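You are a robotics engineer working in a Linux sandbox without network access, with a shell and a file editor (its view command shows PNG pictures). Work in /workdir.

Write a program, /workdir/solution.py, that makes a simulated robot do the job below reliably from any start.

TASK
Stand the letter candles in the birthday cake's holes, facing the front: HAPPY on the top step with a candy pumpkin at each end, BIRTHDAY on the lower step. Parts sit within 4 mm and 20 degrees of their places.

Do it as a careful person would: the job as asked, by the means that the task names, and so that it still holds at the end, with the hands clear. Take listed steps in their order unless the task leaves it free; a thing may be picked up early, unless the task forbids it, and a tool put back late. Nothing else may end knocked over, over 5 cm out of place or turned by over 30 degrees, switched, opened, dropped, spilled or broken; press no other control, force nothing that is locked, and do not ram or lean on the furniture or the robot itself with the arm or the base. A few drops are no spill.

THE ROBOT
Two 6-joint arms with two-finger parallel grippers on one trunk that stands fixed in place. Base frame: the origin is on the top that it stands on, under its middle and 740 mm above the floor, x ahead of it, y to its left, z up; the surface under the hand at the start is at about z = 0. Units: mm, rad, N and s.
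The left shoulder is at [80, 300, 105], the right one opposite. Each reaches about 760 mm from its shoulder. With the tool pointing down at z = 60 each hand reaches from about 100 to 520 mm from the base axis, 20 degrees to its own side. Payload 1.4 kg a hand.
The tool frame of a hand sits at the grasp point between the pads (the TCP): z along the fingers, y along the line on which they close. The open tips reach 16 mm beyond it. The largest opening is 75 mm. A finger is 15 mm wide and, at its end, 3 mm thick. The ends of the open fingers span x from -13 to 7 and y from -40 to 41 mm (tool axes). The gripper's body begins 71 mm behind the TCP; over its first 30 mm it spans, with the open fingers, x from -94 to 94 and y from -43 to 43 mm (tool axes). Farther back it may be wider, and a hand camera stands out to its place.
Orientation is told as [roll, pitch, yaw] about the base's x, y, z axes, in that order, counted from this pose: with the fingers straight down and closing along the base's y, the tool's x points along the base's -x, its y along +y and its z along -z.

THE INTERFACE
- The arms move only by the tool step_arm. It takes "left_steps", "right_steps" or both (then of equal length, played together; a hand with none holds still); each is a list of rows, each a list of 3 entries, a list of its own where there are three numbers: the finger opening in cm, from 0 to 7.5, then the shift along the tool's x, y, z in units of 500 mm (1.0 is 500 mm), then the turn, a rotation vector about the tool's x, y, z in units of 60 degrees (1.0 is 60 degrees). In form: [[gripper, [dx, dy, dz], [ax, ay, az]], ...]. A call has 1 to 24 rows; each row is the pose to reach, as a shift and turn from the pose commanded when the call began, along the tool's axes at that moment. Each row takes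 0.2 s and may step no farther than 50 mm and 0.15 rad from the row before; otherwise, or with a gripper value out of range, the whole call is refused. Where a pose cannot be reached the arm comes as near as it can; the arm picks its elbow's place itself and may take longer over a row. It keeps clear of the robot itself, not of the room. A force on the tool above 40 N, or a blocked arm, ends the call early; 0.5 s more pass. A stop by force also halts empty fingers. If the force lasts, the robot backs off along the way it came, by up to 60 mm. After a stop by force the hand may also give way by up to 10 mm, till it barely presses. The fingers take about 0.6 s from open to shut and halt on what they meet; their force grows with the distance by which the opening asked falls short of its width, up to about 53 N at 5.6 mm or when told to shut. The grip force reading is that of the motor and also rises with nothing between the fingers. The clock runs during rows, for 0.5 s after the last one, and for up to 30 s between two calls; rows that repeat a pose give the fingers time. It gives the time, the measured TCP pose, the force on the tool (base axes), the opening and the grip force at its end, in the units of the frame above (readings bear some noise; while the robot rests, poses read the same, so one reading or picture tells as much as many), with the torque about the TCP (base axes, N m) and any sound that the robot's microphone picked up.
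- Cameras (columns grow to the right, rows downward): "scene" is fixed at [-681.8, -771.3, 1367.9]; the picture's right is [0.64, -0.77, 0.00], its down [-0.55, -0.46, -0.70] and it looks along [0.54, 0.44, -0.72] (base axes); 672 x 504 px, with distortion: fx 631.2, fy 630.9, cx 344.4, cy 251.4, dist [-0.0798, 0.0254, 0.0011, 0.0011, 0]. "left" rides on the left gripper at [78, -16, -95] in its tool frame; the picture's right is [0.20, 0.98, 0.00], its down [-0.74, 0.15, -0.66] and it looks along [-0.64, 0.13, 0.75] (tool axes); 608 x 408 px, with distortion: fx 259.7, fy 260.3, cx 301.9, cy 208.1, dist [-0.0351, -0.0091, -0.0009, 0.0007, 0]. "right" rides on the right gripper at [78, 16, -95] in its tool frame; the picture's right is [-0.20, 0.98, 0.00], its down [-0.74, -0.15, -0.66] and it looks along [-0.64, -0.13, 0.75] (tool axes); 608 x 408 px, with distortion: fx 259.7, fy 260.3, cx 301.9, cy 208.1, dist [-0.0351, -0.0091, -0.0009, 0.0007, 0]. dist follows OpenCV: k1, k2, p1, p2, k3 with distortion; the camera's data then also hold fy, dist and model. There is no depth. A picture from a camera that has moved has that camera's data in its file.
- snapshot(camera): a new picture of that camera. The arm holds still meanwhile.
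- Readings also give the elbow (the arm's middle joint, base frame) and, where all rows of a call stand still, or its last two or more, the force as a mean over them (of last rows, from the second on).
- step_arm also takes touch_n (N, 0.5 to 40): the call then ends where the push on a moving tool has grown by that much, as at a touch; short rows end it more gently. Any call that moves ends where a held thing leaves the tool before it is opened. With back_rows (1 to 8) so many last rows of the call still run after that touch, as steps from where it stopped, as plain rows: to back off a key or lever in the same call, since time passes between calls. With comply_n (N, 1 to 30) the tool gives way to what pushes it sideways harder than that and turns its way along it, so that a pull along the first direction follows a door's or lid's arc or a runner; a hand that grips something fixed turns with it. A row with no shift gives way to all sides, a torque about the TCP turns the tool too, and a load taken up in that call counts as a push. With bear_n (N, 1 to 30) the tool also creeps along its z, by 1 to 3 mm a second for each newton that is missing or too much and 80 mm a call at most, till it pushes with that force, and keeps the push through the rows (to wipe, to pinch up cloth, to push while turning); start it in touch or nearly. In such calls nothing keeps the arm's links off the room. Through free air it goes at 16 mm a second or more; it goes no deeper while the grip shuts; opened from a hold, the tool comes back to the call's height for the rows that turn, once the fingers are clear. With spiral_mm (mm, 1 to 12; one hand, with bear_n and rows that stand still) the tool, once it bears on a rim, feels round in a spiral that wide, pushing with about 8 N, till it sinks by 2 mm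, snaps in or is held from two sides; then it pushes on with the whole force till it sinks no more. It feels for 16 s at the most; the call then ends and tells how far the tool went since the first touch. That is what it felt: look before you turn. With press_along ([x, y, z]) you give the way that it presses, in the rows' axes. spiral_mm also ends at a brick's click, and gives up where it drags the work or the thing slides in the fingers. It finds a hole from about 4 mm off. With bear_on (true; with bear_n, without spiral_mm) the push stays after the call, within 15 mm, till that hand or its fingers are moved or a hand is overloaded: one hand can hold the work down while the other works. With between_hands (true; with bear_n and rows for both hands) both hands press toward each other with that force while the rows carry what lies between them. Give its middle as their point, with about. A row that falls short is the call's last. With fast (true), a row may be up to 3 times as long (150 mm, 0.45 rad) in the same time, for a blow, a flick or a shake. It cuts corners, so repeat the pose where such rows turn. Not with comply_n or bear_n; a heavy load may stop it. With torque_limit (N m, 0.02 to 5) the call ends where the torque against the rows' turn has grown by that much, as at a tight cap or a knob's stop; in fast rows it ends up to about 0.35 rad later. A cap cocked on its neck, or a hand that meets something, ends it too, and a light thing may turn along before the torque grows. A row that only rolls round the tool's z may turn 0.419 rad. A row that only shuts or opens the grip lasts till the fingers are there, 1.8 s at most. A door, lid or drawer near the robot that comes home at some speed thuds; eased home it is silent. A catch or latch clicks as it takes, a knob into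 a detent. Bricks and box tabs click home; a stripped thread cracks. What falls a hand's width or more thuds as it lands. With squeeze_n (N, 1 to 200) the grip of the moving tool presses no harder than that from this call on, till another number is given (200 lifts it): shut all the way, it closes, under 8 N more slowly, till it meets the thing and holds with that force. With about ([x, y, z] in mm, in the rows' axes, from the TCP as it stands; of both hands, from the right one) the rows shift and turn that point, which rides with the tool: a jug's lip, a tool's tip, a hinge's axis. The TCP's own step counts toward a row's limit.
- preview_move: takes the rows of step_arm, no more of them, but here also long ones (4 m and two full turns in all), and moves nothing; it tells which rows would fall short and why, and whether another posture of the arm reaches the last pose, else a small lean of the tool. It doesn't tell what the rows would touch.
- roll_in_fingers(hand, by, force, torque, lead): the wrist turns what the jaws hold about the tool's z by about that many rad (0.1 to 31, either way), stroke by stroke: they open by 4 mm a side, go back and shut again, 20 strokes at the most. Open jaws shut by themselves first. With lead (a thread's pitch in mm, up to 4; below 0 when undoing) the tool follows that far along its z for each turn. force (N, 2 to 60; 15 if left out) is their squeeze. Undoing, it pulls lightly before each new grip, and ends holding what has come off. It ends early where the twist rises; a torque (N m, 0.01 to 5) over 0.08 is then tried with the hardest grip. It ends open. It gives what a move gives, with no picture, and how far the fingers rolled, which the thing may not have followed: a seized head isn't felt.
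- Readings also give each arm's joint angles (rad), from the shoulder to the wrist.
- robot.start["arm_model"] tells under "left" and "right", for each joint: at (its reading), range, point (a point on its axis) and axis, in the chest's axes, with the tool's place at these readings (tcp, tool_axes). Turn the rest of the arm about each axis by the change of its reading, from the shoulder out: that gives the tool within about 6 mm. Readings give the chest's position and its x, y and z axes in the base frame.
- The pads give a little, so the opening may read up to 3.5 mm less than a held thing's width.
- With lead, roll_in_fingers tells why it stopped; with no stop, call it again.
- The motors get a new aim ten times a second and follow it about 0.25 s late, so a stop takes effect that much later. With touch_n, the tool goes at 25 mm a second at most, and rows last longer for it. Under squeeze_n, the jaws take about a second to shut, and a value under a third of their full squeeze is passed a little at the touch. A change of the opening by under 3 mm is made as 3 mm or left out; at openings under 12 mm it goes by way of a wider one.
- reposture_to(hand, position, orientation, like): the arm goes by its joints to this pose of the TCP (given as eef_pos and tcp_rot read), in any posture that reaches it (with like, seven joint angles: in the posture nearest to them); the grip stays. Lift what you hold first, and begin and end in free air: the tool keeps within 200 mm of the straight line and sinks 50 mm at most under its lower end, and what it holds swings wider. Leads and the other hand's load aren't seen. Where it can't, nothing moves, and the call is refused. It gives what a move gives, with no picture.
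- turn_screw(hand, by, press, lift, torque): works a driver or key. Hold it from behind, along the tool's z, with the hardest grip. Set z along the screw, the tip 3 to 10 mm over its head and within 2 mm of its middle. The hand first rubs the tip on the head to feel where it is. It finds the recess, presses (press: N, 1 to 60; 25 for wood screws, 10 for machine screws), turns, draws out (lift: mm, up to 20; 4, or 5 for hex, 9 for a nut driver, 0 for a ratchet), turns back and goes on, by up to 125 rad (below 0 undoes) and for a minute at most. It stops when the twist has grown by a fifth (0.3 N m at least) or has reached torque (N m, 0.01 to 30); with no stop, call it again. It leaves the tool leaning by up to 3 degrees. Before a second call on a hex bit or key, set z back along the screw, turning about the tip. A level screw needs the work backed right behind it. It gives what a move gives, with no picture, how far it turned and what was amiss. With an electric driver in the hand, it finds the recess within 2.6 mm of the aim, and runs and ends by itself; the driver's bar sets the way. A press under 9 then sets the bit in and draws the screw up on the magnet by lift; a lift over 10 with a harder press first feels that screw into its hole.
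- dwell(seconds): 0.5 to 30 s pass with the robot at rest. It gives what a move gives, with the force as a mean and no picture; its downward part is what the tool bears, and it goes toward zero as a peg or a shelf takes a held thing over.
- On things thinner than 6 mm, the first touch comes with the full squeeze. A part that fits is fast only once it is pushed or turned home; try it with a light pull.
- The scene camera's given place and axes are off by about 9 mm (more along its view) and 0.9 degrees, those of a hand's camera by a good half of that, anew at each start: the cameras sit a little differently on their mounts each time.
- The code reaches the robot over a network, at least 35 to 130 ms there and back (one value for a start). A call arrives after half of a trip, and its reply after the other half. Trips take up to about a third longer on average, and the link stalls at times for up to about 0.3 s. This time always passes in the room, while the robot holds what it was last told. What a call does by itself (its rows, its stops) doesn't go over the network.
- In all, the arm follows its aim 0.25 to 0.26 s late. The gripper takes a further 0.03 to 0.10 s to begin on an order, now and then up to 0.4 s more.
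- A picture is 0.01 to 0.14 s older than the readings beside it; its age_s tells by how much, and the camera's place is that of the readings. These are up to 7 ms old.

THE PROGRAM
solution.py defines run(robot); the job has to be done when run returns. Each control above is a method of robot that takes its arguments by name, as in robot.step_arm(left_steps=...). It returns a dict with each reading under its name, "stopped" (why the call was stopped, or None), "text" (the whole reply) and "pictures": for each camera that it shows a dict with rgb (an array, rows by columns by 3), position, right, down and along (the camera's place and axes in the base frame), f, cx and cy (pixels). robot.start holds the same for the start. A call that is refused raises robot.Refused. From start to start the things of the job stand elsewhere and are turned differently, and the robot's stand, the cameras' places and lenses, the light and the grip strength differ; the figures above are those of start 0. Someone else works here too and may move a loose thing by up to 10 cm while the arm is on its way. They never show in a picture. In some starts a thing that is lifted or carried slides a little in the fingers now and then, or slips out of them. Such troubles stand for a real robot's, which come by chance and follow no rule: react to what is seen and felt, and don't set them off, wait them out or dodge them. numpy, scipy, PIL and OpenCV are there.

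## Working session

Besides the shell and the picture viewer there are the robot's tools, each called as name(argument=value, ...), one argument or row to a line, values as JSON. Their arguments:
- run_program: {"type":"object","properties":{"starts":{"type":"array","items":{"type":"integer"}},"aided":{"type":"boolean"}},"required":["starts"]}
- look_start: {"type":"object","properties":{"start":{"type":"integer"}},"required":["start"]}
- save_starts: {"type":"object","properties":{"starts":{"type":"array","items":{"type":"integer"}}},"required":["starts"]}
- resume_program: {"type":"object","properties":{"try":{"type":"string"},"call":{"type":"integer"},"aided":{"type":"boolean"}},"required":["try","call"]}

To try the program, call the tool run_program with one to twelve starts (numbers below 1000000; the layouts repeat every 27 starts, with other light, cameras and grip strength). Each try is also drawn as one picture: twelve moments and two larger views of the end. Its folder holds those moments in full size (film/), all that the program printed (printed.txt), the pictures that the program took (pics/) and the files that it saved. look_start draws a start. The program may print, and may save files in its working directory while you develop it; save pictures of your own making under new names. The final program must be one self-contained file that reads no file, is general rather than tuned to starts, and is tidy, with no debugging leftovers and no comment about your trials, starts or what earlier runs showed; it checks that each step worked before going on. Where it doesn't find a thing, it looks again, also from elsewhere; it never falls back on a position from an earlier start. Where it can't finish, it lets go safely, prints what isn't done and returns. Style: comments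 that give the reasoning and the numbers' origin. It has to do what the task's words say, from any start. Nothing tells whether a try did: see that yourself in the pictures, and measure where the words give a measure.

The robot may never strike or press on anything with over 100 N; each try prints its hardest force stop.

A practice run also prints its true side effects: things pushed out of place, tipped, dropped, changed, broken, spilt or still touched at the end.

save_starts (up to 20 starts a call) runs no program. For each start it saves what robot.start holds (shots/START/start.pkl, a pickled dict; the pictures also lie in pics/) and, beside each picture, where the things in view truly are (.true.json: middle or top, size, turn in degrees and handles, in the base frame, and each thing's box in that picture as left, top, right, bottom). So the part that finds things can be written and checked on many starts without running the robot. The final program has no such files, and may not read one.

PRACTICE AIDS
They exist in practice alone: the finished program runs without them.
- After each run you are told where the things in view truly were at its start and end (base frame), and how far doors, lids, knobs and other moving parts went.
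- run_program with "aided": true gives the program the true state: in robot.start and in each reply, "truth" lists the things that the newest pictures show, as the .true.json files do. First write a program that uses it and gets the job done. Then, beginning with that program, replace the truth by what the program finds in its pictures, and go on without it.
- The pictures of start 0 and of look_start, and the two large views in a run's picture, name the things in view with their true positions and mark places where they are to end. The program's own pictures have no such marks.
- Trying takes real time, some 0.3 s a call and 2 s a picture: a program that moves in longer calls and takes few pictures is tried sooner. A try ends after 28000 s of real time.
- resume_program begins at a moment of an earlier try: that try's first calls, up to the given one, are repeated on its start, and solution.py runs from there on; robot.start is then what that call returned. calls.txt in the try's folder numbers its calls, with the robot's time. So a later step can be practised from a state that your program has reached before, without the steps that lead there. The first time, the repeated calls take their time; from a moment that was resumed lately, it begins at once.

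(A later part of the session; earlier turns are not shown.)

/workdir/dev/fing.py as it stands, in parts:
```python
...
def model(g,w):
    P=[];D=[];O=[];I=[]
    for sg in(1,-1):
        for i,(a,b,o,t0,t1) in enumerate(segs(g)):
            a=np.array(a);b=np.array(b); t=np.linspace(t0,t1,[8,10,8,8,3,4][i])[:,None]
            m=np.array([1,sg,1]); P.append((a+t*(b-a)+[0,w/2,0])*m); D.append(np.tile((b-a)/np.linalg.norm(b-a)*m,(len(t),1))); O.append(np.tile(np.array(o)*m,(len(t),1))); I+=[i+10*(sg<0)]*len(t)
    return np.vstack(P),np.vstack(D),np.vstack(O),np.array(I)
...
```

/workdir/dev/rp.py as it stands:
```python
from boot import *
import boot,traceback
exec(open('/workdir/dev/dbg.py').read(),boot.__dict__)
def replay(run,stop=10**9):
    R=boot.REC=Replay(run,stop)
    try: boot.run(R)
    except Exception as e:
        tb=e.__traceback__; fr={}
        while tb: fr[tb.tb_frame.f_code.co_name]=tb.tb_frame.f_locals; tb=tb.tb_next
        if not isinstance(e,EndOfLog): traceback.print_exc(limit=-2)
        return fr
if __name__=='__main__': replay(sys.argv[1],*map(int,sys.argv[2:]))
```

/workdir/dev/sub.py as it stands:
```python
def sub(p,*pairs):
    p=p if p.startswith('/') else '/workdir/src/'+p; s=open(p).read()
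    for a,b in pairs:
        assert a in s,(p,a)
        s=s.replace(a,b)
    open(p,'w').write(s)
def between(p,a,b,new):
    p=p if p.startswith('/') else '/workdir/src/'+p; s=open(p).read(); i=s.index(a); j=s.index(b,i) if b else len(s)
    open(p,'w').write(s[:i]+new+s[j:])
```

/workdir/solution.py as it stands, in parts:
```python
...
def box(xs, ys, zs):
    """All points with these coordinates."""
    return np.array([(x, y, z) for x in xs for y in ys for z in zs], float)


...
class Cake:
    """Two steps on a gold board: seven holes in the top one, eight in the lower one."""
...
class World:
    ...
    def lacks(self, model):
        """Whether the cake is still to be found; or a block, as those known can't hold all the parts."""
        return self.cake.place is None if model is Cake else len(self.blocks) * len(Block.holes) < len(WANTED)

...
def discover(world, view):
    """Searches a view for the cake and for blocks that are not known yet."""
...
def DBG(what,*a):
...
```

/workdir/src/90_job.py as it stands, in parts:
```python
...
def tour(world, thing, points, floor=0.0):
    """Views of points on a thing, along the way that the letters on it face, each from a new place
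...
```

```bash
cd /workdir; for d in runs/029_*; do echo "== $d"; grep -aE "force cake|hint|missing|Trace|Error|^parts" $d/printed.txt | cut -c1-330; done; cat runs/029_start24/printed.txt | cut -c1-200 | head -50
```

```text
== runs/029_start12
force cake False
hints [(81, 'block', array([ 220., -278.])), (77, 'block', array([ 229., -310.])), (75, 'block', array([215., 365.])), (51, 'block', array([215., 380.])), (50, 'block', array([ 230., -317.])), (49, 'block', array([220., 390.])), (42, 'block', array([342., 687.])), (36, 'block', array([ 244., -418.])), (34, 'block', array([393., 
[21] hint block [ 219.8 -277.8    1.8]
[35] hint block [215.  365.4   1.6]
parts P4/-170 B5/-168 A0/177 D6/-170 A7/-168 pumpkin1/90 R2/-166 T7/-174 H6/171 Y3/-168 H2/171 pumpkin4/105 P1/177 I0/172 Y3/13 places 3
missing []
== runs/029_start141
force cake True
hints [(214, 'cake', array([386., -58.])), (178, 'cake', array([382., -56.])), (150, 'cake', array([362., -75.])), (149, 'cake', array([361., -75.])), (146, 'cake', array([390., -57.])), (92, 'cake', array([360., -75.])), (80, 'cake', array([360., -76.])), (79, 'cake', array([391., -59.])), (69, 'block', array([ 419., -413.])), 
[21] hint cake [386.  -57.5  -1.5]
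[23] hint block [ 419.  -412.6    1.6]
[35] hint block [380.4 302.    2. ]
parts A7/-173 D6/-177 B5/-179 P4/-172 Y3/-167 A0/171 R2/-174 pumpkin1/75 T7/-170 H6/176 pumpkin4/75 P1/173 I0/175 H2/177 Y3/-168 places 3
missing []
== runs/029_start15
force cake False
hints [(90, 'block', array([ 330., -313.])), (76, 'block', array([310., 341.])), (75, 'block', array([ 327., -318.])), (75, 'block', array([ 331., -310.])), (71, 'block', array([310., 340.])), (59, 'block', array([315., 330.])), (53, 'block', array([320., 338.])), (52, 'block', array([ 330., -317.])), (51, 'block', array([ 328.,
[21] hint block [ 329.8 -312.9    1.9]
[31] hint block [310.  341.    1.6]
parts A7/-177 D6/-177 B5/-176 P4/-171 A0/173 pumpkin1/75 R2/-167 Y3/-166 T7/-170 H6/170 Y3/-167 H2/172 pumpkin4/90 I0/174 P1/174 places 3
missing []
== runs/029_start153
force cake False
hints [(77, 'block', array([ 246., -328.])), (65, 'block', array([263., 338.])), (56, 'block', array([ 246., -346.])), (49, 'block', array([263., 326.])), (48, 'block', array([261., 362.])), (35, 'block', array([ 238., -346.])), (32, 'block', array([539., 714.])), (18, 'block', array([ 245., -364.])), (14, 'block', array([273., 
[21] hint block [ 246.2 -328.1    1.5]
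[37] hint block [263.2 338.    1.7]
parts B5/-176 A7/-177 D6/-178 A0/174 pumpkin1/75 R2/-179 P4/-169 Y3/-177 H6/170 pumpkin4/75 P1/176 I0/178 T7/-171 H2/170 Y3/-173 places 3
missing []
== runs/029_start19
force cake False
hints [(84, 'block', array([ 392., -362.])), (80, 'cake', array([295.,  -8.])), (64, 'block', array([396., 302.])), (62, 'block', array([382., 316.])), (57, 'block', array([ 368., -374.])), (51, 'block', array([399., 297.])), (48, 'block', array([390., 315.])), (47, 'block', array([ 370., -375.])), (43, 'block', array([ 386., -3
[21] hint block [ 392.2 -362.2    1. ]
[32] hint block [395.7 301.5   1.8]
parts B5/178 A7/-171 D6/-177 P4/-173 pumpkin1/75 Y3/-167 R2/-174 A0/166 pumpkin4/75 H6/170 T7/-173 I0/170 P1/175 Y3/-168 H2/174 places 3
missing []
== runs/029_start24
force cake False
hints [(72, 'block', array([ 351., -334.])), (70, 'block', array([327., 333.])), (60, 'block', array([ 342., -345.])), (60, 'block', array([ 350., -342.])), (57, 'block', array([505., 670.])), (55, 'block', array([336., 316.])), (53, 'block', array([334., 323.])), (49, 'block', array([329., 322.])), (47, 'block', array([ 352., -
[21] hint block [ 351.1 -333.9    1.9]
[32] hint block [327.4 333.    1.9]
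parts P4/-171 B5/-180 D6/-176 A7/-176 A0/172 pumpkin1/75 Y3/-162 T7/-171 H6/171 pumpkin4/60 P1/171 I0/168 Y3/-171 H2/171 R2/-150 places 3
missing []
== runs/029_start4
force cake True
hints [(204, 'cake', array([320.,   9.])), (181, 'cake', array([316.,  27.])), (161, 'cake', array([317.,   4.])), (134, 'cake', array([319.,  31.])), (117, 'cake', array([316.,   4.])), (92, 'cake', array([322.,  34.])), (75, 'cake', array([309.,  23.])), (69, 'block', array([384., 357.])), (68, 'cake', array([323.,  16.])), (6
[21] hint cake [319.7   8.7   1.5]
[24] hint block [384.1 357.2   1.8]
[33] hint block [ 383.7 -301.2    1.5]
parts T7/-169 H6/170 pumpkin4/60 I0/168 Y3/-170 H2/174 P1/163 P4/-172 B5/-177 D6/-171 A7/-171 A0/175 pumpkin1/90 Y3/-162 R2/-165 places 3
missing []
== runs/029_start8
force cake False
hints [(92, 'block', array([ 391., -317.])), (83, 'block', array([ 389., -318.])), (70, 'block', array([ 373., -316.])), (68, 'block', array([386., 341.])), (64, 'block', array([ 379., -318.])), (51, 'block', array([ 396., -309.])), (47, 'block', array([376., 346.])), (44, 'block', array([ 397., -309.])), (35, 'block', array([ 4
[21] hint block [ 391.2 -316.7    1.9]
[32] hint block [385.6 340.9   1.8]
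parts P4/-176 B5/-179 A7/-171 D6/-171 A0/169 pumpkin1/75 Y3/-164 R2/-165 H6/177 T7/-169 pumpkin4/75 I0/172 Y3/-166 H2/-178 P1/173 places 3
missing []
force cake False
[6] look left 
[8] look left cake:198/200@277,-21,-91
[10] look left cake:220/221@278,-20,-91
[12] look left cake:182/189@277,-20,-91
[15] look right cake:147/150@279,-19,-90
[17] look right cake:204/206@282,-17,-90
[19] look right cake:185/193@282,-17,-90
[21] look right cake:154/161@282,-18,-90
hints [(72, 'block', array([ 351., -334.])), (70, 'block', array([327., 333.])), (60, 'block', array([ 342., -345.])), (60, 'block', array([ 350., -342.])), (57, 'block', array([505., 670.])), (55, 'b
[21] hint block [ 351.1 -333.9    1.9]
[23] look right cake:120/121@281,-18,-90
[26] look left cake:102/130@281,-18,-90 block:77/79@356,-334,109
[29] look right cake:87/88@281,-17,-90 block:77/78@356,-334,109
[32] look left block:80/82@356,-334,109
[32] hint block [327.4 333.    1.9]
[35] look right 
[38] look left block:51/51@327,330,110
[41] look right block:77/78@356,-334,109 cake:104/104@282,-18,-90
[44] look left cake:159/170@282,-18,-90
[48] look right block:76/82@327,331,110
[51] look right block:84/87@356,-334,109
[53] look right cake:148/151@282,-18,-90
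[56] look left block:83/95@327,330,110
parts P4/-171 B5/-180 D6/-176 A7/-176 A0/172 pumpkin1/75 Y3/-162 T7/-171 H6/171 pumpkin4/60 P1/171 I0/168 Y3/-171 H2/171 R2/-150 places 3
left [ 0.8 -0.4 -0.4  1.7  2.5  0.1] [ -7.3   3.9 -11. ] [-0.3  0.1  0.5  0.6  0.6  0.1]
right [ 1.5 -0.5 -0.7 -1.7 -0.3 -2.1] [-1.1  0.1  0.4] [ 0.  -0.1  0.2  0.3  0.4  0.1]
missing []
calls 58 real 369 cpu 93 peak MB 289
                                                                                                                                                                                                        
```

```bash
cd /workdir/dev; python - <<'EOF'
from sub import *
between('90_job.py','''    views, followed = [], []''','''def find_parts''','''    def unsettled(hint, others):
        return world.lacks(hint.model) and all(math.dist(hint.place[:2], other.place[:2]) > 170 for other in others)

    views, followed = [], []
    hints, world.hints = sorted(world.hints, key=lambda pair: -pair[0]), []
    for _, hint in hints:
        if unsettled(hint, world.things + followed) and len(followed) < 3:
            followed.append(hint)
            DBG("hint", hint.model.name, hint.place)
            outline = hint.model.shape.points
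            corners = box(*zip(outline.min(axis=0), outline.max(axis=0)))
            for view in itertools.islice(tour(world, hint, corners, Cake.height), 4):
                views.append(view)
                discover(world, view)
                if not unsettled(hint, world.things):
                    break
    return views


''')
EOF
cd ..; head -c 900 runs/029_start24/calls.txt; echo; cat dev/final.sh; sh dev/final.sh; grep -c DBG solution.py; awk 'length>120' solution.py | wc -l; wc -l solution.py; python -m pyflakes solution.py; sed -n 1,60p solution.py; cd dev; python rp.py 028_start153 40 | tail -8
```

```text
1 4.5 s reposture_to
2 8.3 s step_arm
3 9.1 s reposture_to
4 12.8 s step_arm
5 14.2 s step_arm
6 14.3 s snapshot
7 18.0 s step_arm
8 18.1 s snapshot
9 20.5 s step_arm
10 20.6 s snapshot
11 23.1 s step_arm
12 23.1 s snapshot
13 27.4 s step_arm
14 28.6 s step_arm
15 28.7 s snapshot
16 32.2 s step_arm
17 32.3 s snapshot
18 34.7 s step_arm
19 34.8 s snapshot
20 37.2 s step_arm
21 37.3 s snapshot
22 54.4 s step_arm
23 54.5 s snapshot
24 58.7 s step_arm
25 64.1 s step_arm
26 64.2 s snapshot
27 71.7 s step_arm
28 75.7 s step_arm
29 75.8 s snapshot
30 82.0 s step_arm
31 87.5 s step_arm
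32 87.6 s snapshot
33 94.1 s step_arm
34 99.5 s step_arm
35 99.6 s snapshot
36 106.0 s step_arm
37 110.3 s step_arm
38 110.3 s snapshot
39 117.9 s step_arm
40 120.7 s step_arm
41 120.8 s snapshot
42 128.6 s step_arm
43 133.0 s step_arm
44 133.1 s snapshot
45 154.6 s step_arm
46 160.4 s step_arm
47 162.0 s step_arm
cd /workdir; cat src/*.py | grep -v '^ *DBG(' > ${1:-solution.py}; python -c "import ast,sys;ast.parse(open('${1:-solution.py}').read())"
0
0
2041 solution.py
"""Stands HAPPY, two candy pumpkins and BIRTHDAY in the holes of a birthday cake.

A spike has 2.4 mm of play in its hole, while the arms truly stand millimetres and degrees from
where they are read. So all fine positioning goes by the cameras on the hands:

1. Survey. Both hands look over the table and fit models of the cake, the two blocks and the
   parts on them to the edges in the pictures. Every sighting also calibrates the arms.
2. Plan. For each hole in turn, an arm and a grip are chosen that serve at both ends. Where there
   are none, the part is stood in a free hole on the way and taken anew.
3. Take. The part is looked at twice on the way down, and gripped by its faces.
4. Put. The carrying hand's camera sees the spike edge on and the other hand's sees it from the
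   front. It goes down in steps, each checked by both, and the part is let go just over its seat.
5. Check. Each part has to show in its hole when it is put there, and again at the end.

A step that fails raises Trouble. The arms then withdraw, look again and plan anew.
Units are mm, rad, N and s.
"""

import collections
import contextlib
import copy
import functools
import itertools
import math

import cv2
import numpy as np
from scipy import ndimage
from scipy.spatial import ConvexHull

# --------------------------------------------------------------------------------------
# Poses: 4 x 4 matrices, mm and rad
# --------------------------------------------------------------------------------------

DOWN = np.diag([-1.0, 1.0, -1.0])  # tool axes at roll = pitch = yaw = 0
DEG = math.pi / 180


def rot(v):
    return cv2.Rodrigues(np.asarray(v, float))[0]


def rotvec(R):
    sine = 0.5 * np.array([R[2, 1] - R[1, 2], R[0, 2] - R[2, 0], R[1, 0] - R[0, 1]])
    if np.trace(R) > 2.99:  # OpenCV rounds very small turns to nothing
        return sine * (1 + sine @ sine / 6)
    return cv2.Rodrigues(np.ascontiguousarray(R))[0].ravel()


def pose(R=None, p=(0, 0, 0)):
    T = np.eye(4)
    if R is not None:
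        T[:3, :3] = R
    T[:3, 3] = p
    return T


def upright(x, y, yaw, z=0.0):
    return pose(rot([0, 0, yaw]), (x, y, z))

[8] look left cake:155/180@215,-12,-89
[10] look left cake:157/160@217,-12,-89
[12] look left cake:133/150@215,-12,-89
[15] look right cake:171/177@220,-9,-88 block:89/100@248,-325,88
[17] look right cake:176/180@220,-9,-88
[19] look right cake:146/146@220,-9,-88
[21] look right cake:141/142@220,-9,-88
[21] hint block [261.8 338.3   1.7]
python3.13: No module named pyflakes
Traceback (most recent call last):
  File "<string>", line 43, in look
  File "<string>", line 149, in look
KeyError: 'left'
```

```bash
cd /workdir; cp solution.py dev/final_030.py; cp -r src src_old30
```

```text
(no output)
```

run_program(
  starts=[191,192,193,194,195,196,197,198,199,200],
)

```text
start 191: the program ran to its end; ended at 1595 s after 1069 calls; force stops 0; side effects: none; picture: runs/030_start191/film.png
truly, at the start (base frame, mm): birthday cake middle [222.0, 26.0, 52.0], turned -93.0 degrees; candy pumpkin middle [314.0, 347.0, 31.0], turned -86.0 degrees; letter h candle middle [226.0, -256.0, 37.0], turned -97.0 degrees; letter p candle middle [308.0, -309.0, 37.0], turned -92.0 degrees; letter p candle middle [231.0, 295.0, 37.0], turned -83.0 degrees; letter y candle middle [304.0, -198.0, 37.0], turned -81.0 degrees; candy pumpkin middle [230.0, -368.0, 31.0], turned -97.0 degrees; letter b candle middle [234.0, 351.0, 37.0], turned -90.0 degrees; letter i candle middle [309.0, -365.0, 37.0], turned -92.0 degrees; letter r candle middle [317.0, 403.0, 37.0], turned -83.0 degrees; letter h candle middle [306.0, -253.0, 37.0], turned -97.0 degrees; letter d candle middle [237.0, 407.0, 37.0], turned -90.0 degrees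; letter a candle middle [311.0, 291.0, 37.0], turned -97.0 degrees; letter y candle middle [319.0, 459.0, 37.0], turned -83.0 degrees; topper block middle [267.0, -283.0, 14.0], turned -88.0 degrees; candle block middle [275.0, 377.0, 14.0], turned -93.0 degrees
truly, at the end (base frame, mm): birthday cake middle [222.0, 26.0, 52.0], turned -93.0 degrees; candy pumpkin middle [270.0, 124.0, 111.0], turned -102.0 degrees; letter h candle middle [269.0, 93.0, 117.0], turned -97.0 degrees; letter a candle middle [268.0, 57.0, 117.0], turned -93.0 degrees; letter p candle middle [265.0, 25.0, 117.0], turned -95.0 degrees; letter p candle middle [261.0, -9.0, 117.0], turned -92.0 degrees; letter y candle middle [259.0, -43.0, 117.0], turned -95.0 degrees; candy pumpkin middle [259.0, -77.0, 111.0], turned 32.0 degrees; letter b candle middle [184.0, 149.0, 71.0], turned -90.0 degrees; letter i candle middle [185.0, 113.0, 71.0], turned -93.0 degrees; letter r candle middle [182.0, 80.0, 71.0], turned -93.0 degrees; letter t candle middle [179.0, 45.0, 71.0], turned -94.0 degrees; letter h candle middle [177.0, 10.0, 71.0], turned -94.0 degrees; letter d candle middle [175.0, -22.0, 71.0], turned -92.0 degrees; letter a candle middle [173.0, -56.0, 71.0], turned -93.0 degrees; letter y candle middle [170.0, -90.0, 71.0], turned -93.0 degrees
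All 15 parts stand in their holes.

start 192: the program ran to its end; ended at 1788 s after 1203 calls; force stops 0; side effects: none; picture: runs/030_start192/film.png
truly, at the start (base frame, mm): birthday cake middle [333.0, 19.0, 52.0], turned -23.0 degrees; candy pumpkin middle [419.0, 317.0, 31.0], turned -78.0 degrees; letter h candle middle [322.0, -290.0, 37.0], turned -79.0 degrees; letter a candle middle [331.0, 422.0, 37.0], turned -82.0 degrees; letter p candle middle [416.0, -314.0, 37.0], turned -74.0 degrees; letter p candle middle [344.0, 255.0, 37.0], turned -75.0 degrees; letter y candle middle [377.0, -209.0, 37.0], turned -63.0 degrees; candy pumpkin middle [361.0, -395.0, 31.0], turned -79.0 degrees; letter b candle middle [339.0, 311.0, 37.0], turned -82.0 degrees; letter i candle middle [436.0, -367.0, 37.0], turned -74.0 degrees; letter r candle middle [415.0, 373.0, 37.0], turned -75.0 degrees; letter t candle middle [302.0, -237.0, 37.0], turned -63.0 degrees; letter h candle middle [397.0, -262.0, 37.0], turned -79.0 degrees; letter d candle middle [335.0, 367.0, 37.0], turned -82.0 degrees; letter a candle middle [424.0, 261.0, 37.0], turned -89.0 degrees; letter y candle middle [410.0, 429.0, 37.0], turned -75.0 degrees
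truly, at the end (base frame, mm): birthday cake middle [333.0, 19.0, 52.0], turned -23.0 degrees; candy pumpkin middle [442.0, 18.0, 111.0], turned -15.0 degrees; letter h candle middle [285.0, 83.0, 117.0], turned -22.0 degrees; letter a candle middle [395.0, -55.0, 71.0], turned -23.0 degrees; letter p candle middle [379.0, 45.0, 117.0], turned -22.0 degrees; letter p candle middle [348.0, 57.0, 117.0], turned -21.0 degrees; letter y candle middle [427.0, -69.0, 71.0], turned -23.0 degrees; candy pumpkin middle [254.0, 97.0, 111.0], turned 14.0 degrees; letter b candle middle [205.0, 24.0, 71.0], turned -22.0 degrees; letter i candle middle [239.0, 9.0, 71.0], turned -23.0 degrees; letter r candle middle [268.0, -2.0, 71.0], turned -23.0 degrees; letter t candle middle [299.0, -15.0, 71.0], turned -23.0 degrees; letter h candle middle [334.0, -29.0, 71.0], turned -23.0 degrees; letter d candle middle [362.0, -41.0, 71.0], turned -22.0 degrees; letter a candle middle [319.0, 72.0, 117.0], turned -23.0 degrees; letter y candle middle [413.0, 33.0, 117.0], turned -23.0 degrees
All 15 parts stand in their holes.

start 193: the program ran to its end; ended at 1995 s after 1217 calls; force stops 0; side effects: none; picture: runs/030_start193/film.png
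truly, at the start (base frame, mm): birthday cake middle [327.0, 21.0, 52.0], turned 90.0 degrees; candy pumpkin middle [425.0, 349.0, 31.0], turned -66.0 degrees; letter h candle middle [351.0, -273.0, 37.0], turned -107.0 degrees; letter a candle middle [316.0, 433.0, 37.0], turned -70.0 degrees; letter p candle middle [422.0, -340.0, 37.0], turned -102.0 degrees; letter p candle middle [365.0, 272.0, 37.0], turned -63.0 degrees; letter y candle middle [438.0, -230.0, 37.0], turned -91.0 degrees; candy pumpkin middle [334.0, -384.0, 31.0], turned -107.0 degrees; letter b candle middle [349.0, 326.0, 37.0], turned -70.0 degrees; letter i candle middle [414.0, -396.0, 37.0], turned -102.0 degrees; letter r candle middle [409.0, 403.0, 37.0], turned -63.0 degrees; letter t candle middle [359.0, -218.0, 37.0], turned -91.0 degrees; letter h candle middle [430.0, -285.0, 37.0], turned -107.0 degrees; letter d candle middle [332.0, 380.0, 37.0], turned -70.0 degrees; letter a candle middle [441.0, 295.0, 37.0], turned -77.0 degrees; letter y candle middle [393.0, 456.0, 37.0], turned -63.0 degrees
truly, at the end (base frame, mm): birthday cake middle [327.0, 21.0, 52.0], turned 90.0 degrees; candy pumpkin middle [285.0, 124.0, 111.0], turned -171.0 degrees; letter h candle middle [285.0, -47.0, 117.0], turned 89.0 degrees; letter a candle middle [286.0, -14.0, 117.0], turned 91.0 degrees; letter p candle middle [285.0, 20.0, 117.0], turned 89.0 degrees; letter p candle middle [285.0, 54.0, 117.0], turned 89.0 degrees; letter y candle middle [285.0, 89.0, 117.0], turned 89.0 degrees; candy pumpkin middle [285.0, -80.0, 111.0], turned -99.0 degrees; letter b candle middle [371.0, -99.0, 71.0], turned 90.0 degrees; letter i candle middle [371.0, -64.0, 71.0], turned 90.0 degrees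; letter r candle middle [371.0, -31.0, 71.0], turned 90.0 degrees; letter t candle middle [371.0, 3.0, 71.0], turned 90.0 degrees; letter h candle middle [371.0, 40.0, 71.0], turned 90.0 degrees; letter d candle middle [371.0, 72.0, 71.0], turned 90.0 degrees; letter a candle middle [369.0, 106.0, 71.0], turned 91.0 degrees; letter y candle middle [371.0, 142.0, 71.0], turned 91.0 degrees
Trying again: the T stands otherwise than planned
All 15 parts stand in their holes.

start 194: the program ran to its end; ended at 1524 s after 997 calls; force stops 0; side effects: none; picture: runs/030_start194/film.png
truly, at the start (base frame, mm): birthday cake middle [273.0, -28.0, 52.0], turned -13.0 degrees; candy pumpkin middle [354.0, 288.0, 31.0], turned -74.0 degrees; letter h candle middle [267.0, -337.0, 37.0], turned -84.0 degrees; letter a candle middle [258.0, 387.0, 37.0], turned -78.0 degrees; letter p candle middle [359.0, -370.0, 37.0], turned -79.0 degrees; letter p candle middle [283.0, 221.0, 37.0], turned -71.0 degrees; letter y candle middle [330.0, -262.0, 37.0], turned -68.0 degrees; candy pumpkin middle [297.0, -445.0, 31.0], turned -84.0 degrees; letter b candle middle [275.0, 277.0, 37.0], turned -78.0 degrees; letter i candle middle [374.0, -425.0, 37.0], turned -79.0 degrees; letter r candle middle [346.0, 344.0, 37.0], turned -71.0 degrees; letter t candle middle [253.0, -283.0, 37.0], turned -68.0 degrees; letter h candle middle [344.0, -316.0, 37.0], turned -84.0 degrees; letter d candle middle [266.0, 332.0, 37.0], turned -78.0 degrees; letter a candle middle [362.0, 233.0, 37.0], turned -85.0 degrees; letter y candle middle [337.0, 399.0, 37.0], turned -71.0 degrees
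truly, at the end (base frame, mm): birthday cake middle [273.0, -28.0, 52.0], turned -13.0 degrees; candy pumpkin middle [381.0, -11.0, 110.0], turned 8.0 degrees; letter h candle middle [217.0, 30.0, 117.0], turned -14.0 degrees; letter a candle middle [248.0, 20.0, 117.0], turned -13.0 degrees; letter p candle middle [281.0, 12.0, 117.0], turned -11.0 degrees; letter p candle middle [314.0, 5.0, 117.0], turned -13.0 degrees; letter y candle middle [380.0, -97.0, 71.0], turned -13.0 degrees; candy pumpkin middle [184.0, 36.0, 111.0], turned 23.0 degrees; letter b candle middle [146.0, -44.0, 71.0], turned -13.0 degrees; letter i candle middle [182.0, -53.0, 71.0], turned -14.0 degrees; letter r candle middle [212.0, -59.0, 71.0], turned -13.0 degrees; letter t candle middle [246.0, -66.0, 71.0], turned -13.0 degrees; letter h candle middle [280.0, -77.0, 71.0], turned -11.0 degrees; letter d candle middle [313.0, -82.0, 71.0], turned -13.0 degrees; letter a candle middle [347.0, -90.0, 71.0], turned -13.0 degrees; letter y candle middle [347.0, -3.0, 117.0], turned -13.0 degrees
Trying again: the Y stands otherwise than planned
Trying again: the pumpkin stands otherwise than planned
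Trying again: the R stands otherwise than planned
All 15 parts stand in their holes.

start 195: the program ran to its end; ended at 2143 s after 1368 calls; force stops 0; side effects: none; picture: runs/030_start195/film.png
truly, at the start (base frame, mm): birthday cake middle [367.0, -82.0, 52.0], turned -88.0 degrees; candy pumpkin middle [430.0, 259.0, 31.0], turned -65.0 degrees; letter h candle middle [378.0, -385.0, 37.0], turned -99.0 degrees; letter a candle middle [320.0, 341.0, 37.0], turned -69.0 degrees; letter p candle middle [458.0, -441.0, 37.0], turned -94.0 degrees; letter p candle middle [371.0, 181.0, 37.0], turned -62.0 degrees; letter y candle middle [458.0, -329.0, 37.0], turned -83.0 degrees; candy pumpkin middle [378.0, -497.0, 31.0], turned -99.0 degrees; letter b candle middle [354.0, 235.0, 37.0], turned -69.0 degrees; letter i candle middle [458.0, -497.0, 37.0], turned -94.0 degrees; letter r candle middle [413.0, 312.0, 37.0], turned -62.0 degrees; letter t candle middle [378.0, -329.0, 37.0], turned -83.0 degrees; letter h candle middle [458.0, -385.0, 37.0], turned -99.0 degrees; letter d candle middle [337.0, 288.0, 37.0], turned -69.0 degrees; letter a candle middle [447.0, 206.0, 37.0], turned -76.0 degrees; letter y candle middle [396.0, 366.0, 37.0], turned -62.0 degrees
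truly, at the end (base frame, mm): birthday cake middle [367.0, -82.0, 52.0], turned -88.0 degrees; candy pumpkin middle [405.0, 20.0, 111.0], turned -49.0 degrees; letter h candle middle [408.0, -14.0, 117.0], turned -88.0 degrees; letter a candle middle [408.0, -46.0, 117.0], turned -88.0 degrees; letter p candle middle [409.0, -79.0, 117.0], turned -89.0 degrees; letter p candle middle [409.0, -113.0, 117.0], turned -88.0 degrees; letter y candle middle [327.0, -203.0, 71.0], turned -89.0 degrees; candy pumpkin middle [412.0, -182.0, 111.0], turned 21.0 degrees; letter b candle middle [319.0, 38.0, 71.0], turned -88.0 degrees; letter i candle middle [320.0, 2.0, 71.0], turned -88.0 degrees; letter r candle middle [322.0, -31.0, 71.0], turned -88.0 degrees; letter t candle middle [322.0, -65.0, 71.0], turned -88.0 degrees; letter h candle middle [323.0, -100.0, 71.0], turned -89.0 degrees; letter d candle middle [324.0, -132.0, 71.0], turned -88.0 degrees; letter a candle middle [327.0, -168.0, 71.0], turned -82.0 degrees; letter y candle middle [410.0, -147.0, 117.0], turned -89.0 degrees
All 15 parts stand in their holes.

start 196: the program ran to its end; ended at 1735 s after 1083 calls; force stops 0; side effects: none; picture: runs/030_start196/film.png
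truly, at the start (base frame, mm): birthday cake middle [343.0, -14.0, 52.0], turned 179.0 degrees; candy pumpkin middle [441.0, 284.0, 31.0], turned -83.0 degrees; letter h candle middle [327.0, -300.0, 37.0], turned -118.0 degrees; letter a candle middle [360.0, 396.0, 37.0], turned -87.0 degrees; letter p candle middle [384.0, -379.0, 37.0], turned -113.0 degrees; letter p candle middle [361.0, 228.0, 37.0], turned -80.0 degrees; letter y candle middle [421.0, -274.0, 37.0], turned -102.0 degrees; candy pumpkin middle [290.0, -406.0, 31.0], turned -118.0 degrees; letter b candle middle [361.0, 284.0, 37.0], turned -87.0 degrees; letter i candle middle [366.0, -432.0, 37.0], turned -113.0 degrees; letter r candle middle [441.0, 340.0, 37.0], turned -80.0 degrees; letter t candle middle [345.0, -247.0, 37.0], turned -102.0 degrees; letter h candle middle [402.0, -326.0, 37.0], turned -118.0 degrees; letter d candle middle [361.0, 340.0, 37.0], turned -87.0 degrees; letter a candle middle [441.0, 228.0, 37.0], turned -94.0 degrees; letter y candle middle [440.0, 396.0, 37.0], turned -80.0 degrees
truly, at the end (base frame, mm): birthday cake middle [343.0, -14.0, 52.0], turned 179.0 degrees; candy pumpkin middle [241.0, -54.0, 111.0], turned -81.0 degrees; letter h candle middle [412.0, -56.0, 117.0], turned 179.0 degrees; letter a candle middle [260.0, 31.0, 71.0], turned 179.0 degrees; letter p candle middle [344.0, -56.0, 117.0], turned 179.0 degrees; letter p candle middle [310.0, -55.0, 117.0], turned 179.0 degrees; letter y candle middle [224.0, 33.0, 71.0], turned 179.0 degrees; candy pumpkin middle [443.0, -57.0, 111.0], turned -72.0 degrees; letter b candle middle [464.0, 29.0, 71.0], turned 179.0 degrees; letter i candle middle [429.0, 29.0, 71.0], turned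 179.0 degrees; letter r candle middle [395.0, 30.0, 71.0], turned 180.0 degrees; letter t candle middle [362.0, 30.0, 71.0], turned 179.0 degrees; letter h candle middle [327.0, 29.0, 71.0], turned -180.0 degrees; letter d candle middle [294.0, 31.0, 71.0], turned 180.0 degrees; letter a candle middle [376.0, -58.0, 117.0], turned 179.0 degrees; letter y candle middle [276.0, -55.0, 117.0], turned 179.0 degrees
Trying again: the P stands otherwise than planned
All 15 parts stand in their holes.

start 197: the program ran to its end; ended at 1738 s after 1111 calls; force stops 0; side effects: none; picture: runs/030_start197/film.png
truly, at the start (base frame, mm): birthday cake middle [326.0, 50.0, 52.0], turned -16.0 degrees; candy pumpkin middle [424.0, 325.0, 31.0], turned -71.0 degrees; letter h candle middle [338.0, -297.0, 37.0], turned -83.0 degrees; letter a candle middle [323.0, 418.0, 37.0], turned -75.0 degrees; letter p candle middle [431.0, -329.0, 37.0], turned -78.0 degrees; letter p candle middle [357.0, 254.0, 37.0], turned -68.0 degrees; letter y candle middle [400.0, -221.0, 37.0], turned -67.0 degrees; candy pumpkin middle [369.0, -405.0, 31.0], turned -83.0 degrees; letter b candle middle [346.0, 308.0, 37.0], turned -75.0 degrees; letter i candle middle [446.0, -383.0, 37.0], turned -78.0 degrees; letter r candle middle [413.0, 380.0, 37.0], turned -68.0 degrees; letter t candle middle [323.0, -243.0, 37.0], turned -67.0 degrees; letter h candle middle [415.0, -275.0, 37.0], turned -83.0 degrees; letter d candle middle [335.0, 363.0, 37.0], turned -75.0 degrees; letter a candle middle [436.0, 270.0, 37.0], turned -82.0 degrees; letter y candle middle [401.0, 434.0, 37.0], turned -68.0 degrees
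truly, at the end (base frame, mm): birthday cake middle [326.0, 50.0, 52.0], turned -16.0 degrees; candy pumpkin middle [434.0, 62.0, 111.0], turned -8.0 degrees; letter h candle middle [274.0, 109.0, 117.0], turned -16.0 degrees; letter a candle middle [303.0, 99.0, 117.0], turned -16.0 degrees; letter p candle middle [369.0, 82.0, 117.0], turned -17.0 degrees; letter p candle middle [336.0, 90.0, 117.0], turned -16.0 degrees; letter y candle middle [427.0, -25.0, 71.0], turned -16.0 degrees; candy pumpkin middle [238.0, 118.0, 111.0], turned 4.0 degrees; letter b candle middle [198.0, 41.0, 71.0], turned -16.0 degrees; letter i candle middle [233.0, 31.0, 71.0], turned -16.0 degrees; letter r candle middle [263.0, 22.0, 71.0], turned -16.0 degrees; letter t candle middle [298.0, 12.0, 71.0], turned -17.0 degrees; letter h candle middle [329.0, 4.0, 71.0], turned -16.0 degrees; letter d candle middle [361.0, -6.0, 71.0], turned -16.0 degrees; letter a candle middle [396.0, -16.0, 71.0], turned -16.0 degrees; letter y candle middle [402.0, 72.0, 117.0], turned -16.0 degrees
All 15 parts stand in their holes.

start 198: the program ran to its end; ended at 2288 s after 1441 calls; force stops 0; side effects: none; picture: runs/030_start198/film.png
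truly, at the start (base frame, mm): birthday cake middle [338.0, 119.0, 52.0], turned -92.0 degrees; candy pumpkin middle [397.0, 442.0, 31.0], turned -89.0 degrees; letter h candle middle [311.0, -189.0, 37.0], turned -85.0 degrees; letter a candle middle [330.0, 562.0, 37.0], turned -93.0 degrees; letter p candle middle [402.0, -223.0, 37.0], turned -80.0 degrees; letter p candle middle [311.0, 395.0, 37.0], turned -86.0 degrees; letter y candle middle [374.0, -115.0, 37.0], turned -69.0 degrees; candy pumpkin middle [339.0, -297.0, 31.0], turned -85.0 degrees; letter b candle middle [318.0, 451.0, 37.0], turned -93.0 degrees; letter i candle middle [416.0, -277.0, 37.0], turned -80.0 degrees; letter r candle middle [403.0, 497.0, 37.0], turned -86.0 degrees; letter t candle middle [297.0, -135.0, 37.0], turned -69.0 degrees; letter h candle middle [388.0, -169.0, 37.0], turned -85.0 degrees; letter d candle middle [324.0, 506.0, 37.0], turned -93.0 degrees; letter a candle middle [391.0, 386.0, 37.0], turned -100.0 degrees; letter y candle middle [410.0, 553.0, 37.0], turned -86.0 degrees
truly, at the end (base frame, mm): birthday cake middle [338.0, 119.0, 52.0], turned -92.0 degrees; candy pumpkin middle [383.0, 219.0, 111.0], turned -84.0 degrees; letter h candle middle [381.0, 185.0, 117.0], turned -92.0 degrees; letter p candle middle [379.0, 86.0, 117.0], turned -92.0 degrees; letter p candle middle [379.0, 120.0, 117.0], turned -92.0 degrees; letter y candle middle [291.0, 1.0, 71.0], turned -92.0 degrees; candy pumpkin middle [377.0, 15.0, 111.0], turned 18.0 degrees; letter b candle middle [297.0, 241.0, 71.0], turned -92.0 degrees; letter i candle middle [298.0, 206.0, 71.0], turned -92.0 degrees; letter r candle middle [295.0, 173.0, 71.0], turned -92.0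 degrees; letter t candle middle [294.0, 139.0, 71.0], turned -92.0 degrees; letter h candle middle [293.0, 103.0, 71.0], turned -92.0 degrees; letter d candle middle [292.0, 71.0, 71.0], turned -92.0 degrees; letter a candle middle [291.0, 37.0, 71.0], turned -92.0 degrees; letter y candle middle [377.0, 52.0, 117.0], turned -92.0 degrees; candle block middle [360.0, 474.0, 14.0], turned -96.0 degrees
All 15 parts stand in their holes.

start 199: the program ran to its end; ended at 1625 s after 1085 calls; force stops 0; side effects: none; picture: runs/030_start199/film.png
truly, at the start (base frame, mm): birthday cake middle [284.0, 31.0, 52.0], turned -90.0 degrees; candy pumpkin middle [298.0, 310.0, 31.0], turned -87.0 degrees; letter h candle middle [226.0, -286.0, 37.0], turned -82.0 degrees; letter p candle middle [319.0, -316.0, 37.0], turned -77.0 degrees; letter p candle middle [214.0, 260.0, 37.0], turned -84.0 degrees; letter y candle middle [286.0, -209.0, 37.0], turned -66.0 degrees; candy pumpkin middle [259.0, -393.0, 31.0], turned -82.0 degrees; letter b candle middle [218.0, 315.0, 37.0], turned -91.0 degrees; letter i candle middle [336.0, -369.0, 37.0], turned -77.0 degrees; letter r candle middle [302.0, 366.0, 37.0], turned -84.0 degrees; letter h candle middle [303.0, -262.0, 37.0], turned -82.0 degrees; letter d candle middle [222.0, 371.0, 37.0], turned -91.0 degrees; letter a candle middle [294.0, 254.0, 37.0], turned -98.0 degrees; letter y candle middle [305.0, 422.0, 37.0], turned -84.0 degrees; topper block middle [273.0, -301.0, 14.0], turned -73.0 degrees; candle block middle [260.0, 341.0, 14.0], turned -94.0 degrees
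truly, at the end (base frame, mm): birthday cake middle [284.0, 31.0, 52.0], turned -90.0 degrees; candy pumpkin middle [326.0, 132.0, 111.0], turned -82.0 degrees; letter h candle middle [240.0, 15.0, 71.0], turned -90.0 degrees; letter a candle middle [324.0, 65.0, 117.0], turned -90.0 degrees; letter p candle middle [325.0, 33.0, 117.0], turned -90.0 degrees; letter p candle middle [326.0, -1.0, 117.0], turned -90.0 degrees; letter y candle middle [325.0, -35.0, 117.0], turned -90.0 degrees; candy pumpkin middle [325.0, -69.0, 110.0], turned 6.0 degrees; letter b candle middle [240.0, 152.0, 71.0], turned -90.0 degrees; letter i candle middle [242.0, 116.0, 71.0], turned -90.0 degrees; letter r candle middle [240.0, 84.0, 71.0], turned -90.0 degrees; letter t candle middle [240.0, 48.0, 71.0], turned -90.0 degrees; letter h candle middle [325.0, 98.0, 117.0], turned -91.0 degrees; letter d candle middle [239.0, -18.0, 71.0], turned -90.0 degrees; letter a candle middle [240.0, -53.0, 71.0], turned -90.0 degrees; letter y candle middle [240.0, -89.0, 71.0], turned -90.0 degrees
All 15 parts stand in their holes.

start 200: the program ran to its end; ended at 2358 s after 1472 calls; force stops 0; side effects: none; picture: runs/030_start200/film.png
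truly, at the start (base frame, mm): birthday cake middle [278.0, 11.0, 52.0], turned -18.0 degrees; candy pumpkin middle [426.0, 335.0, 31.0], turned -91.0 degrees; letter h candle middle [364.0, -266.0, 37.0], turned -97.0 degrees; letter a candle middle [363.0, 457.0, 37.0], turned -95.0 degrees; letter p candle middle [445.0, -320.0, 37.0], turned -92.0 degrees; letter p candle middle [338.0, 291.0, 37.0], turned -88.0 degrees; letter y candle middle [442.0, -208.0, 37.0], turned -81.0 degrees; candy pumpkin middle [367.0, -378.0, 31.0], turned -97.0 degrees; letter b candle middle [347.0, 347.0, 37.0], turned -95.0 degrees; letter i candle middle [447.0, -376.0, 37.0], turned -92.0 degrees; letter r candle middle [434.0, 390.0, 37.0], turned -88.0 degrees; letter t candle middle [362.0, -210.0, 37.0], turned -81.0 degrees; letter h candle middle [444.0, -264.0, 37.0], turned -97.0 degrees; letter d candle middle [355.0, 402.0, 37.0], turned -95.0 degrees; letter a candle middle [417.0, 279.0, 37.0], turned -102.0 degrees; letter y candle middle [442.0, 446.0, 37.0], turned -88.0 degrees
truly, at the end (base frame, mm): birthday cake middle [278.0, 11.0, 52.0], turned -18.0 degrees; candy pumpkin middle [389.0, 20.0, 111.0], turned 140.0 degrees; letter h candle middle [226.0, 70.0, 117.0], turned -18.0 degrees; letter a candle middle [258.0, 63.0, 117.0], turned -18.0 degrees; letter p candle middle [289.0, 51.0, 117.0], turned -18.0 degrees; letter p candle middle [322.0, 40.0, 117.0], turned -16.0 degrees; letter y candle middle [377.0, -69.0, 71.0], turned -18.0 degrees; candy pumpkin middle [193.0, 83.0, 110.0], turned 90.0 degrees; letter b candle middle [150.0, 7.0, 71.0], turned -22.0 degrees; letter i candle middle [184.0, -5.0, 71.0], turned -18.0 degrees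; letter r candle middle [214.0, -15.0, 71.0], turned -18.0 degrees; letter t candle middle [249.0, -27.0, 71.0], turned -21.0 degrees; letter h candle middle [281.0, -37.0, 71.0], turned -19.0 degrees; letter d candle middle [312.0, -47.0, 71.0], turned -20.0 degrees; letter a candle middle [345.0, -57.0, 71.0], turned -18.0 degrees; letter y candle middle [356.0, 32.0, 117.0], turned -19.0 degrees
Trying again: the right arm was stopped: out of reach
All 15 parts stand in their holes.
```

```bash
cd /workdir; cmp solution.py dev/final_030.py && echo same; ls runs/030_start198 runs/030_start198/film; cat > dev/measure30.py <<'EOF'
import numpy as np
R={
191:((222,26,-93),"@270,124,111,-102 H269,93,117,-97 A268,57,117,-93 P265,25,117,-95 P261,-9,117,-92 Y259,-43,117,-95 @259,-77,111,32 B184,149,71,-90 I185,113,71,-93 R182,80,71,-93 T179,45,71,-94 H177,10,71,-94 D175,-22,71,-92 A173,-56,71,-93 Y170,-90,71,-93"),
192:((333,19,-23),"@442,18,111,-15 H285,83,117,-22 A395,-55,71,-23 P379,45,117,-22 P348,57,117,-21 Y427,-69,71,-23 @254,97,111,14 B205,24,71,-22 I239,9,71,-23 R268,-2,71,-23 T299,-15,71,-23 H334,-29,71,-23 D362,-41,71,-22 A319,72,117,-23 Y413,33,117,-23"),
193:((327,21,90),"@285,124,111,-171 H285,-47,117,89 A286,-14,117,91 P285,20,117,89 P285,54,117,89 Y285,89,117,89 @285,-80,111,-99 B371,-99,71,90 I371,-64,71,90 R371,-31,71,90 T371,3,71,90 H371,40,71,90 D371,72,71,90 A369,106,71,91 Y371,142,71,91"),
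194:((273,-28,-13),"@381,-11,110,8 H217,30,117,-14 A248,20,117,-13 P281,12,117,-11 P314,5,117,-13 Y380,-97,71,-13 @184,36,111,23 B146,-44,71,-13 I182,-53,71,-14 R212,-59,71,-13 T246,-66,71,-13 H280,-77,71,-11 D313,-82,71,-13 A347,-90,71,-13 Y347,-3,117,-13"),
195:((367,-82,-88),"@405,20,111,-49 H408,-14,117,-88 A408,-46,117,-88 P409,-79,117,-89 P409,-113,117,-88 Y327,-203,71,-89 @412,-182,111,21 B319,38,71,-88 I320,2,71,-88 R322,-31,71,-88 T322,-65,71,-88 H323,-100,71,-89 D324,-132,71,-88 A327,-168,71,-82 Y410,-147,117,-89"),
196:((343,-14,179),"@241,-54,111,-81 H412,-56,117,179 A260,31,71,179 P344,-56,117,179 P310,-55,117,179 Y224,33,71,179 @443,-57,111,-72 B464,29,71,179 I429,29,71,179 R395,30,71,180 T362,30,71,179 H327,29,71,-180 D294,31,71,180 A376,-58,117,179 Y276,-55,117,179"),
197:((326,50,-16),"@434,62,111,-8 H274,109,117,-16 A303,99,117,-16 P369,82,117,-17 P336,90,117,-16 Y427,-25,71,-16 @238,118,111,4 B198,41,71,-16 I233,31,71,-16 R263,22,71,-16 T298,12,71,-17 H329,4,71,-16 D361,-6,71,-16 A396,-16,71,-16 Y402,72,117,-16"),
198:((338,119,-92),"@383,219,111,-84 H381,185,117,-92 P379,86,117,-92 P379,120,117,-92 Y291,1,71,-92 @377,15,111,18 B297,241,71,-92 I298,206,71,-92 R295,173,71,-92 T294,139,71,-92 H293,103,71,-92 D292,71,71,-92 A291,37,71,-92 Y377,52,117,-92"),
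199:((284,31,-90),"@326,132,111,-82 H240,15,71,-90 A324,65,117,-90 P325,33,117,-90 P326,-1,117,-90 Y325,-35,117,-90 @325,-69,110,6 B240,152,71,-90 I242,116,71,-90 R240,84,71,-90 T240,48,71,-90 H325,98,117,-91 D239,-18,71,-90 A240,-53,71,-90 Y240,-89,71,-90"),
200:((278,11,-18),"@389,20,111,140 H226,70,117,-18 A258,63,117,-18 P289,51,117,-18 P322,40,117,-16 Y377,-69,71,-18 @193,83,110,90 B150,7,71,-22 I184,-5,71,-18 R214,-15,71,-18 T249,-27,71,-21 H281,-37,71,-19 D312,-47,71,-20 A345,-57,71,-18 Y356,32,117,-19")}
H=np.array([(34*(i-3),42) for i in range(7)]+[(34*(i-3.5),-44) for i in range(8)]); W="@HAPPY@BIRTHDAY"
for s,((cx,cy,a),t) in R.items():
    c,n=np.cos(np.radians(a)),np.sin(np.radians(a)); got=['_']*15; D=[];Y=[];PY=[]
    for p in t.split():
        x,y,z,yaw=map(float,p[1:].split(',')); u=np.array([c*(x-cx)+n*(y-cy),-n*(x-cx)+c*(y-cy)])
        d=np.linalg.norm(H-u,axis=1); k=d.argmin(); got[k]=p[0]; D.append(d[k]); (Y if p[0]!='@' else PY).append(abs((yaw-a+180)%360-180))
    print(s,''.join(got),''.join(got)==W,'worst mm %.1f'%max(D),'worst letter yaw',max(Y),'pumpkin yaw',PY)
EOF
python dev/measure30.py
python - <<'EOF'
import cv2,glob,numpy as np
ims=[]
for s in range(191,201):
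    im=cv2.imread(f'/workdir/runs/030_start{s}/film.png')[600:,:640]
    cv2.putText(im,str(s),(5,30),0,1,(0,0,255),2); ims.append(im)
cv2.imwrite('/workdir/view/b.png',np.vstack([np.hstack(ims[i:i+2]) for i in range(0,10,2)]))
import os
ims=[]
for s in range(191,201):
    f=sorted(glob.glob(f'/workdir/runs/030_start{s}/pics/*.png'),key=lambda f:int(os.path.basename(f).split('_')[0]))[-1]
    im=np.ascontiguousarray(cv2.imread(f)[::-1,::-1]); cv2.putText(im,str(s),(5,30),0,1,(0,0,255),2); ims.append(im)
ims+=[ims[0]*0]*2
cv2.imwrite('/workdir/view/a.png',np.vstack([np.hstack(ims[i:i+3]) for i in range(0,12,3)]))
EOF
```

```text
same
runs/030_start198:
calls.txt
film
film.png
pics
printed.txt
solution.py

runs/030_start198/film:
00_0s.png
01_67s.png
02_148s.png
03_232s.png
04_370s.png
05_575s.png
06_791s.png
07_1039s.png
08_1286s.png
09_1589s.png
10_1953s.png
11_2288s.png
191 @HAPPY@BIRTHDAY True worst mm 2.5 worst letter yaw 4.0 pumpkin yaw [9.0, 125.0]
192 @HAPPY@BIRTHDAY True worst mm 3.1 worst letter yaw 2.0 pumpkin yaw [8.0, 37.0]
193 @HAPPY@BIRTHDAY True worst mm 2.0 worst letter yaw 1.0 pumpkin yaw [99.0, 171.0]
194 @HAPPY@BIRTHDAY True worst mm 2.3 worst letter yaw 2.0 pumpkin yaw [21.0, 36.0]
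195 @HAPPY@BIRTHDAY True worst mm 2.6 worst letter yaw 6.0 pumpkin yaw [39.0, 109.0]
196 @HAPPY@BIRTHDAY True worst mm 2.1 worst letter yaw 1.0 pumpkin yaw [100.0, 109.0]
197 @HAPPY@BIRTHDAY True worst mm 2.0 worst letter yaw 1.0 pumpkin yaw [8.0, 20.0]
198 @H_PPY@BIRTHDAY False worst mm 2.7 worst letter yaw 0.0 pumpkin yaw [8.0, 110.0]
199 @HAPPY@BIRTHDAY True worst mm 2.2 worst letter yaw 1.0 pumpkin yaw [8.0, 96.0]
200 @HAPPY@BIRTHDAY True worst mm 2.1 worst letter yaw 4.0 pumpkin yaw [158.0, 108.0]
```

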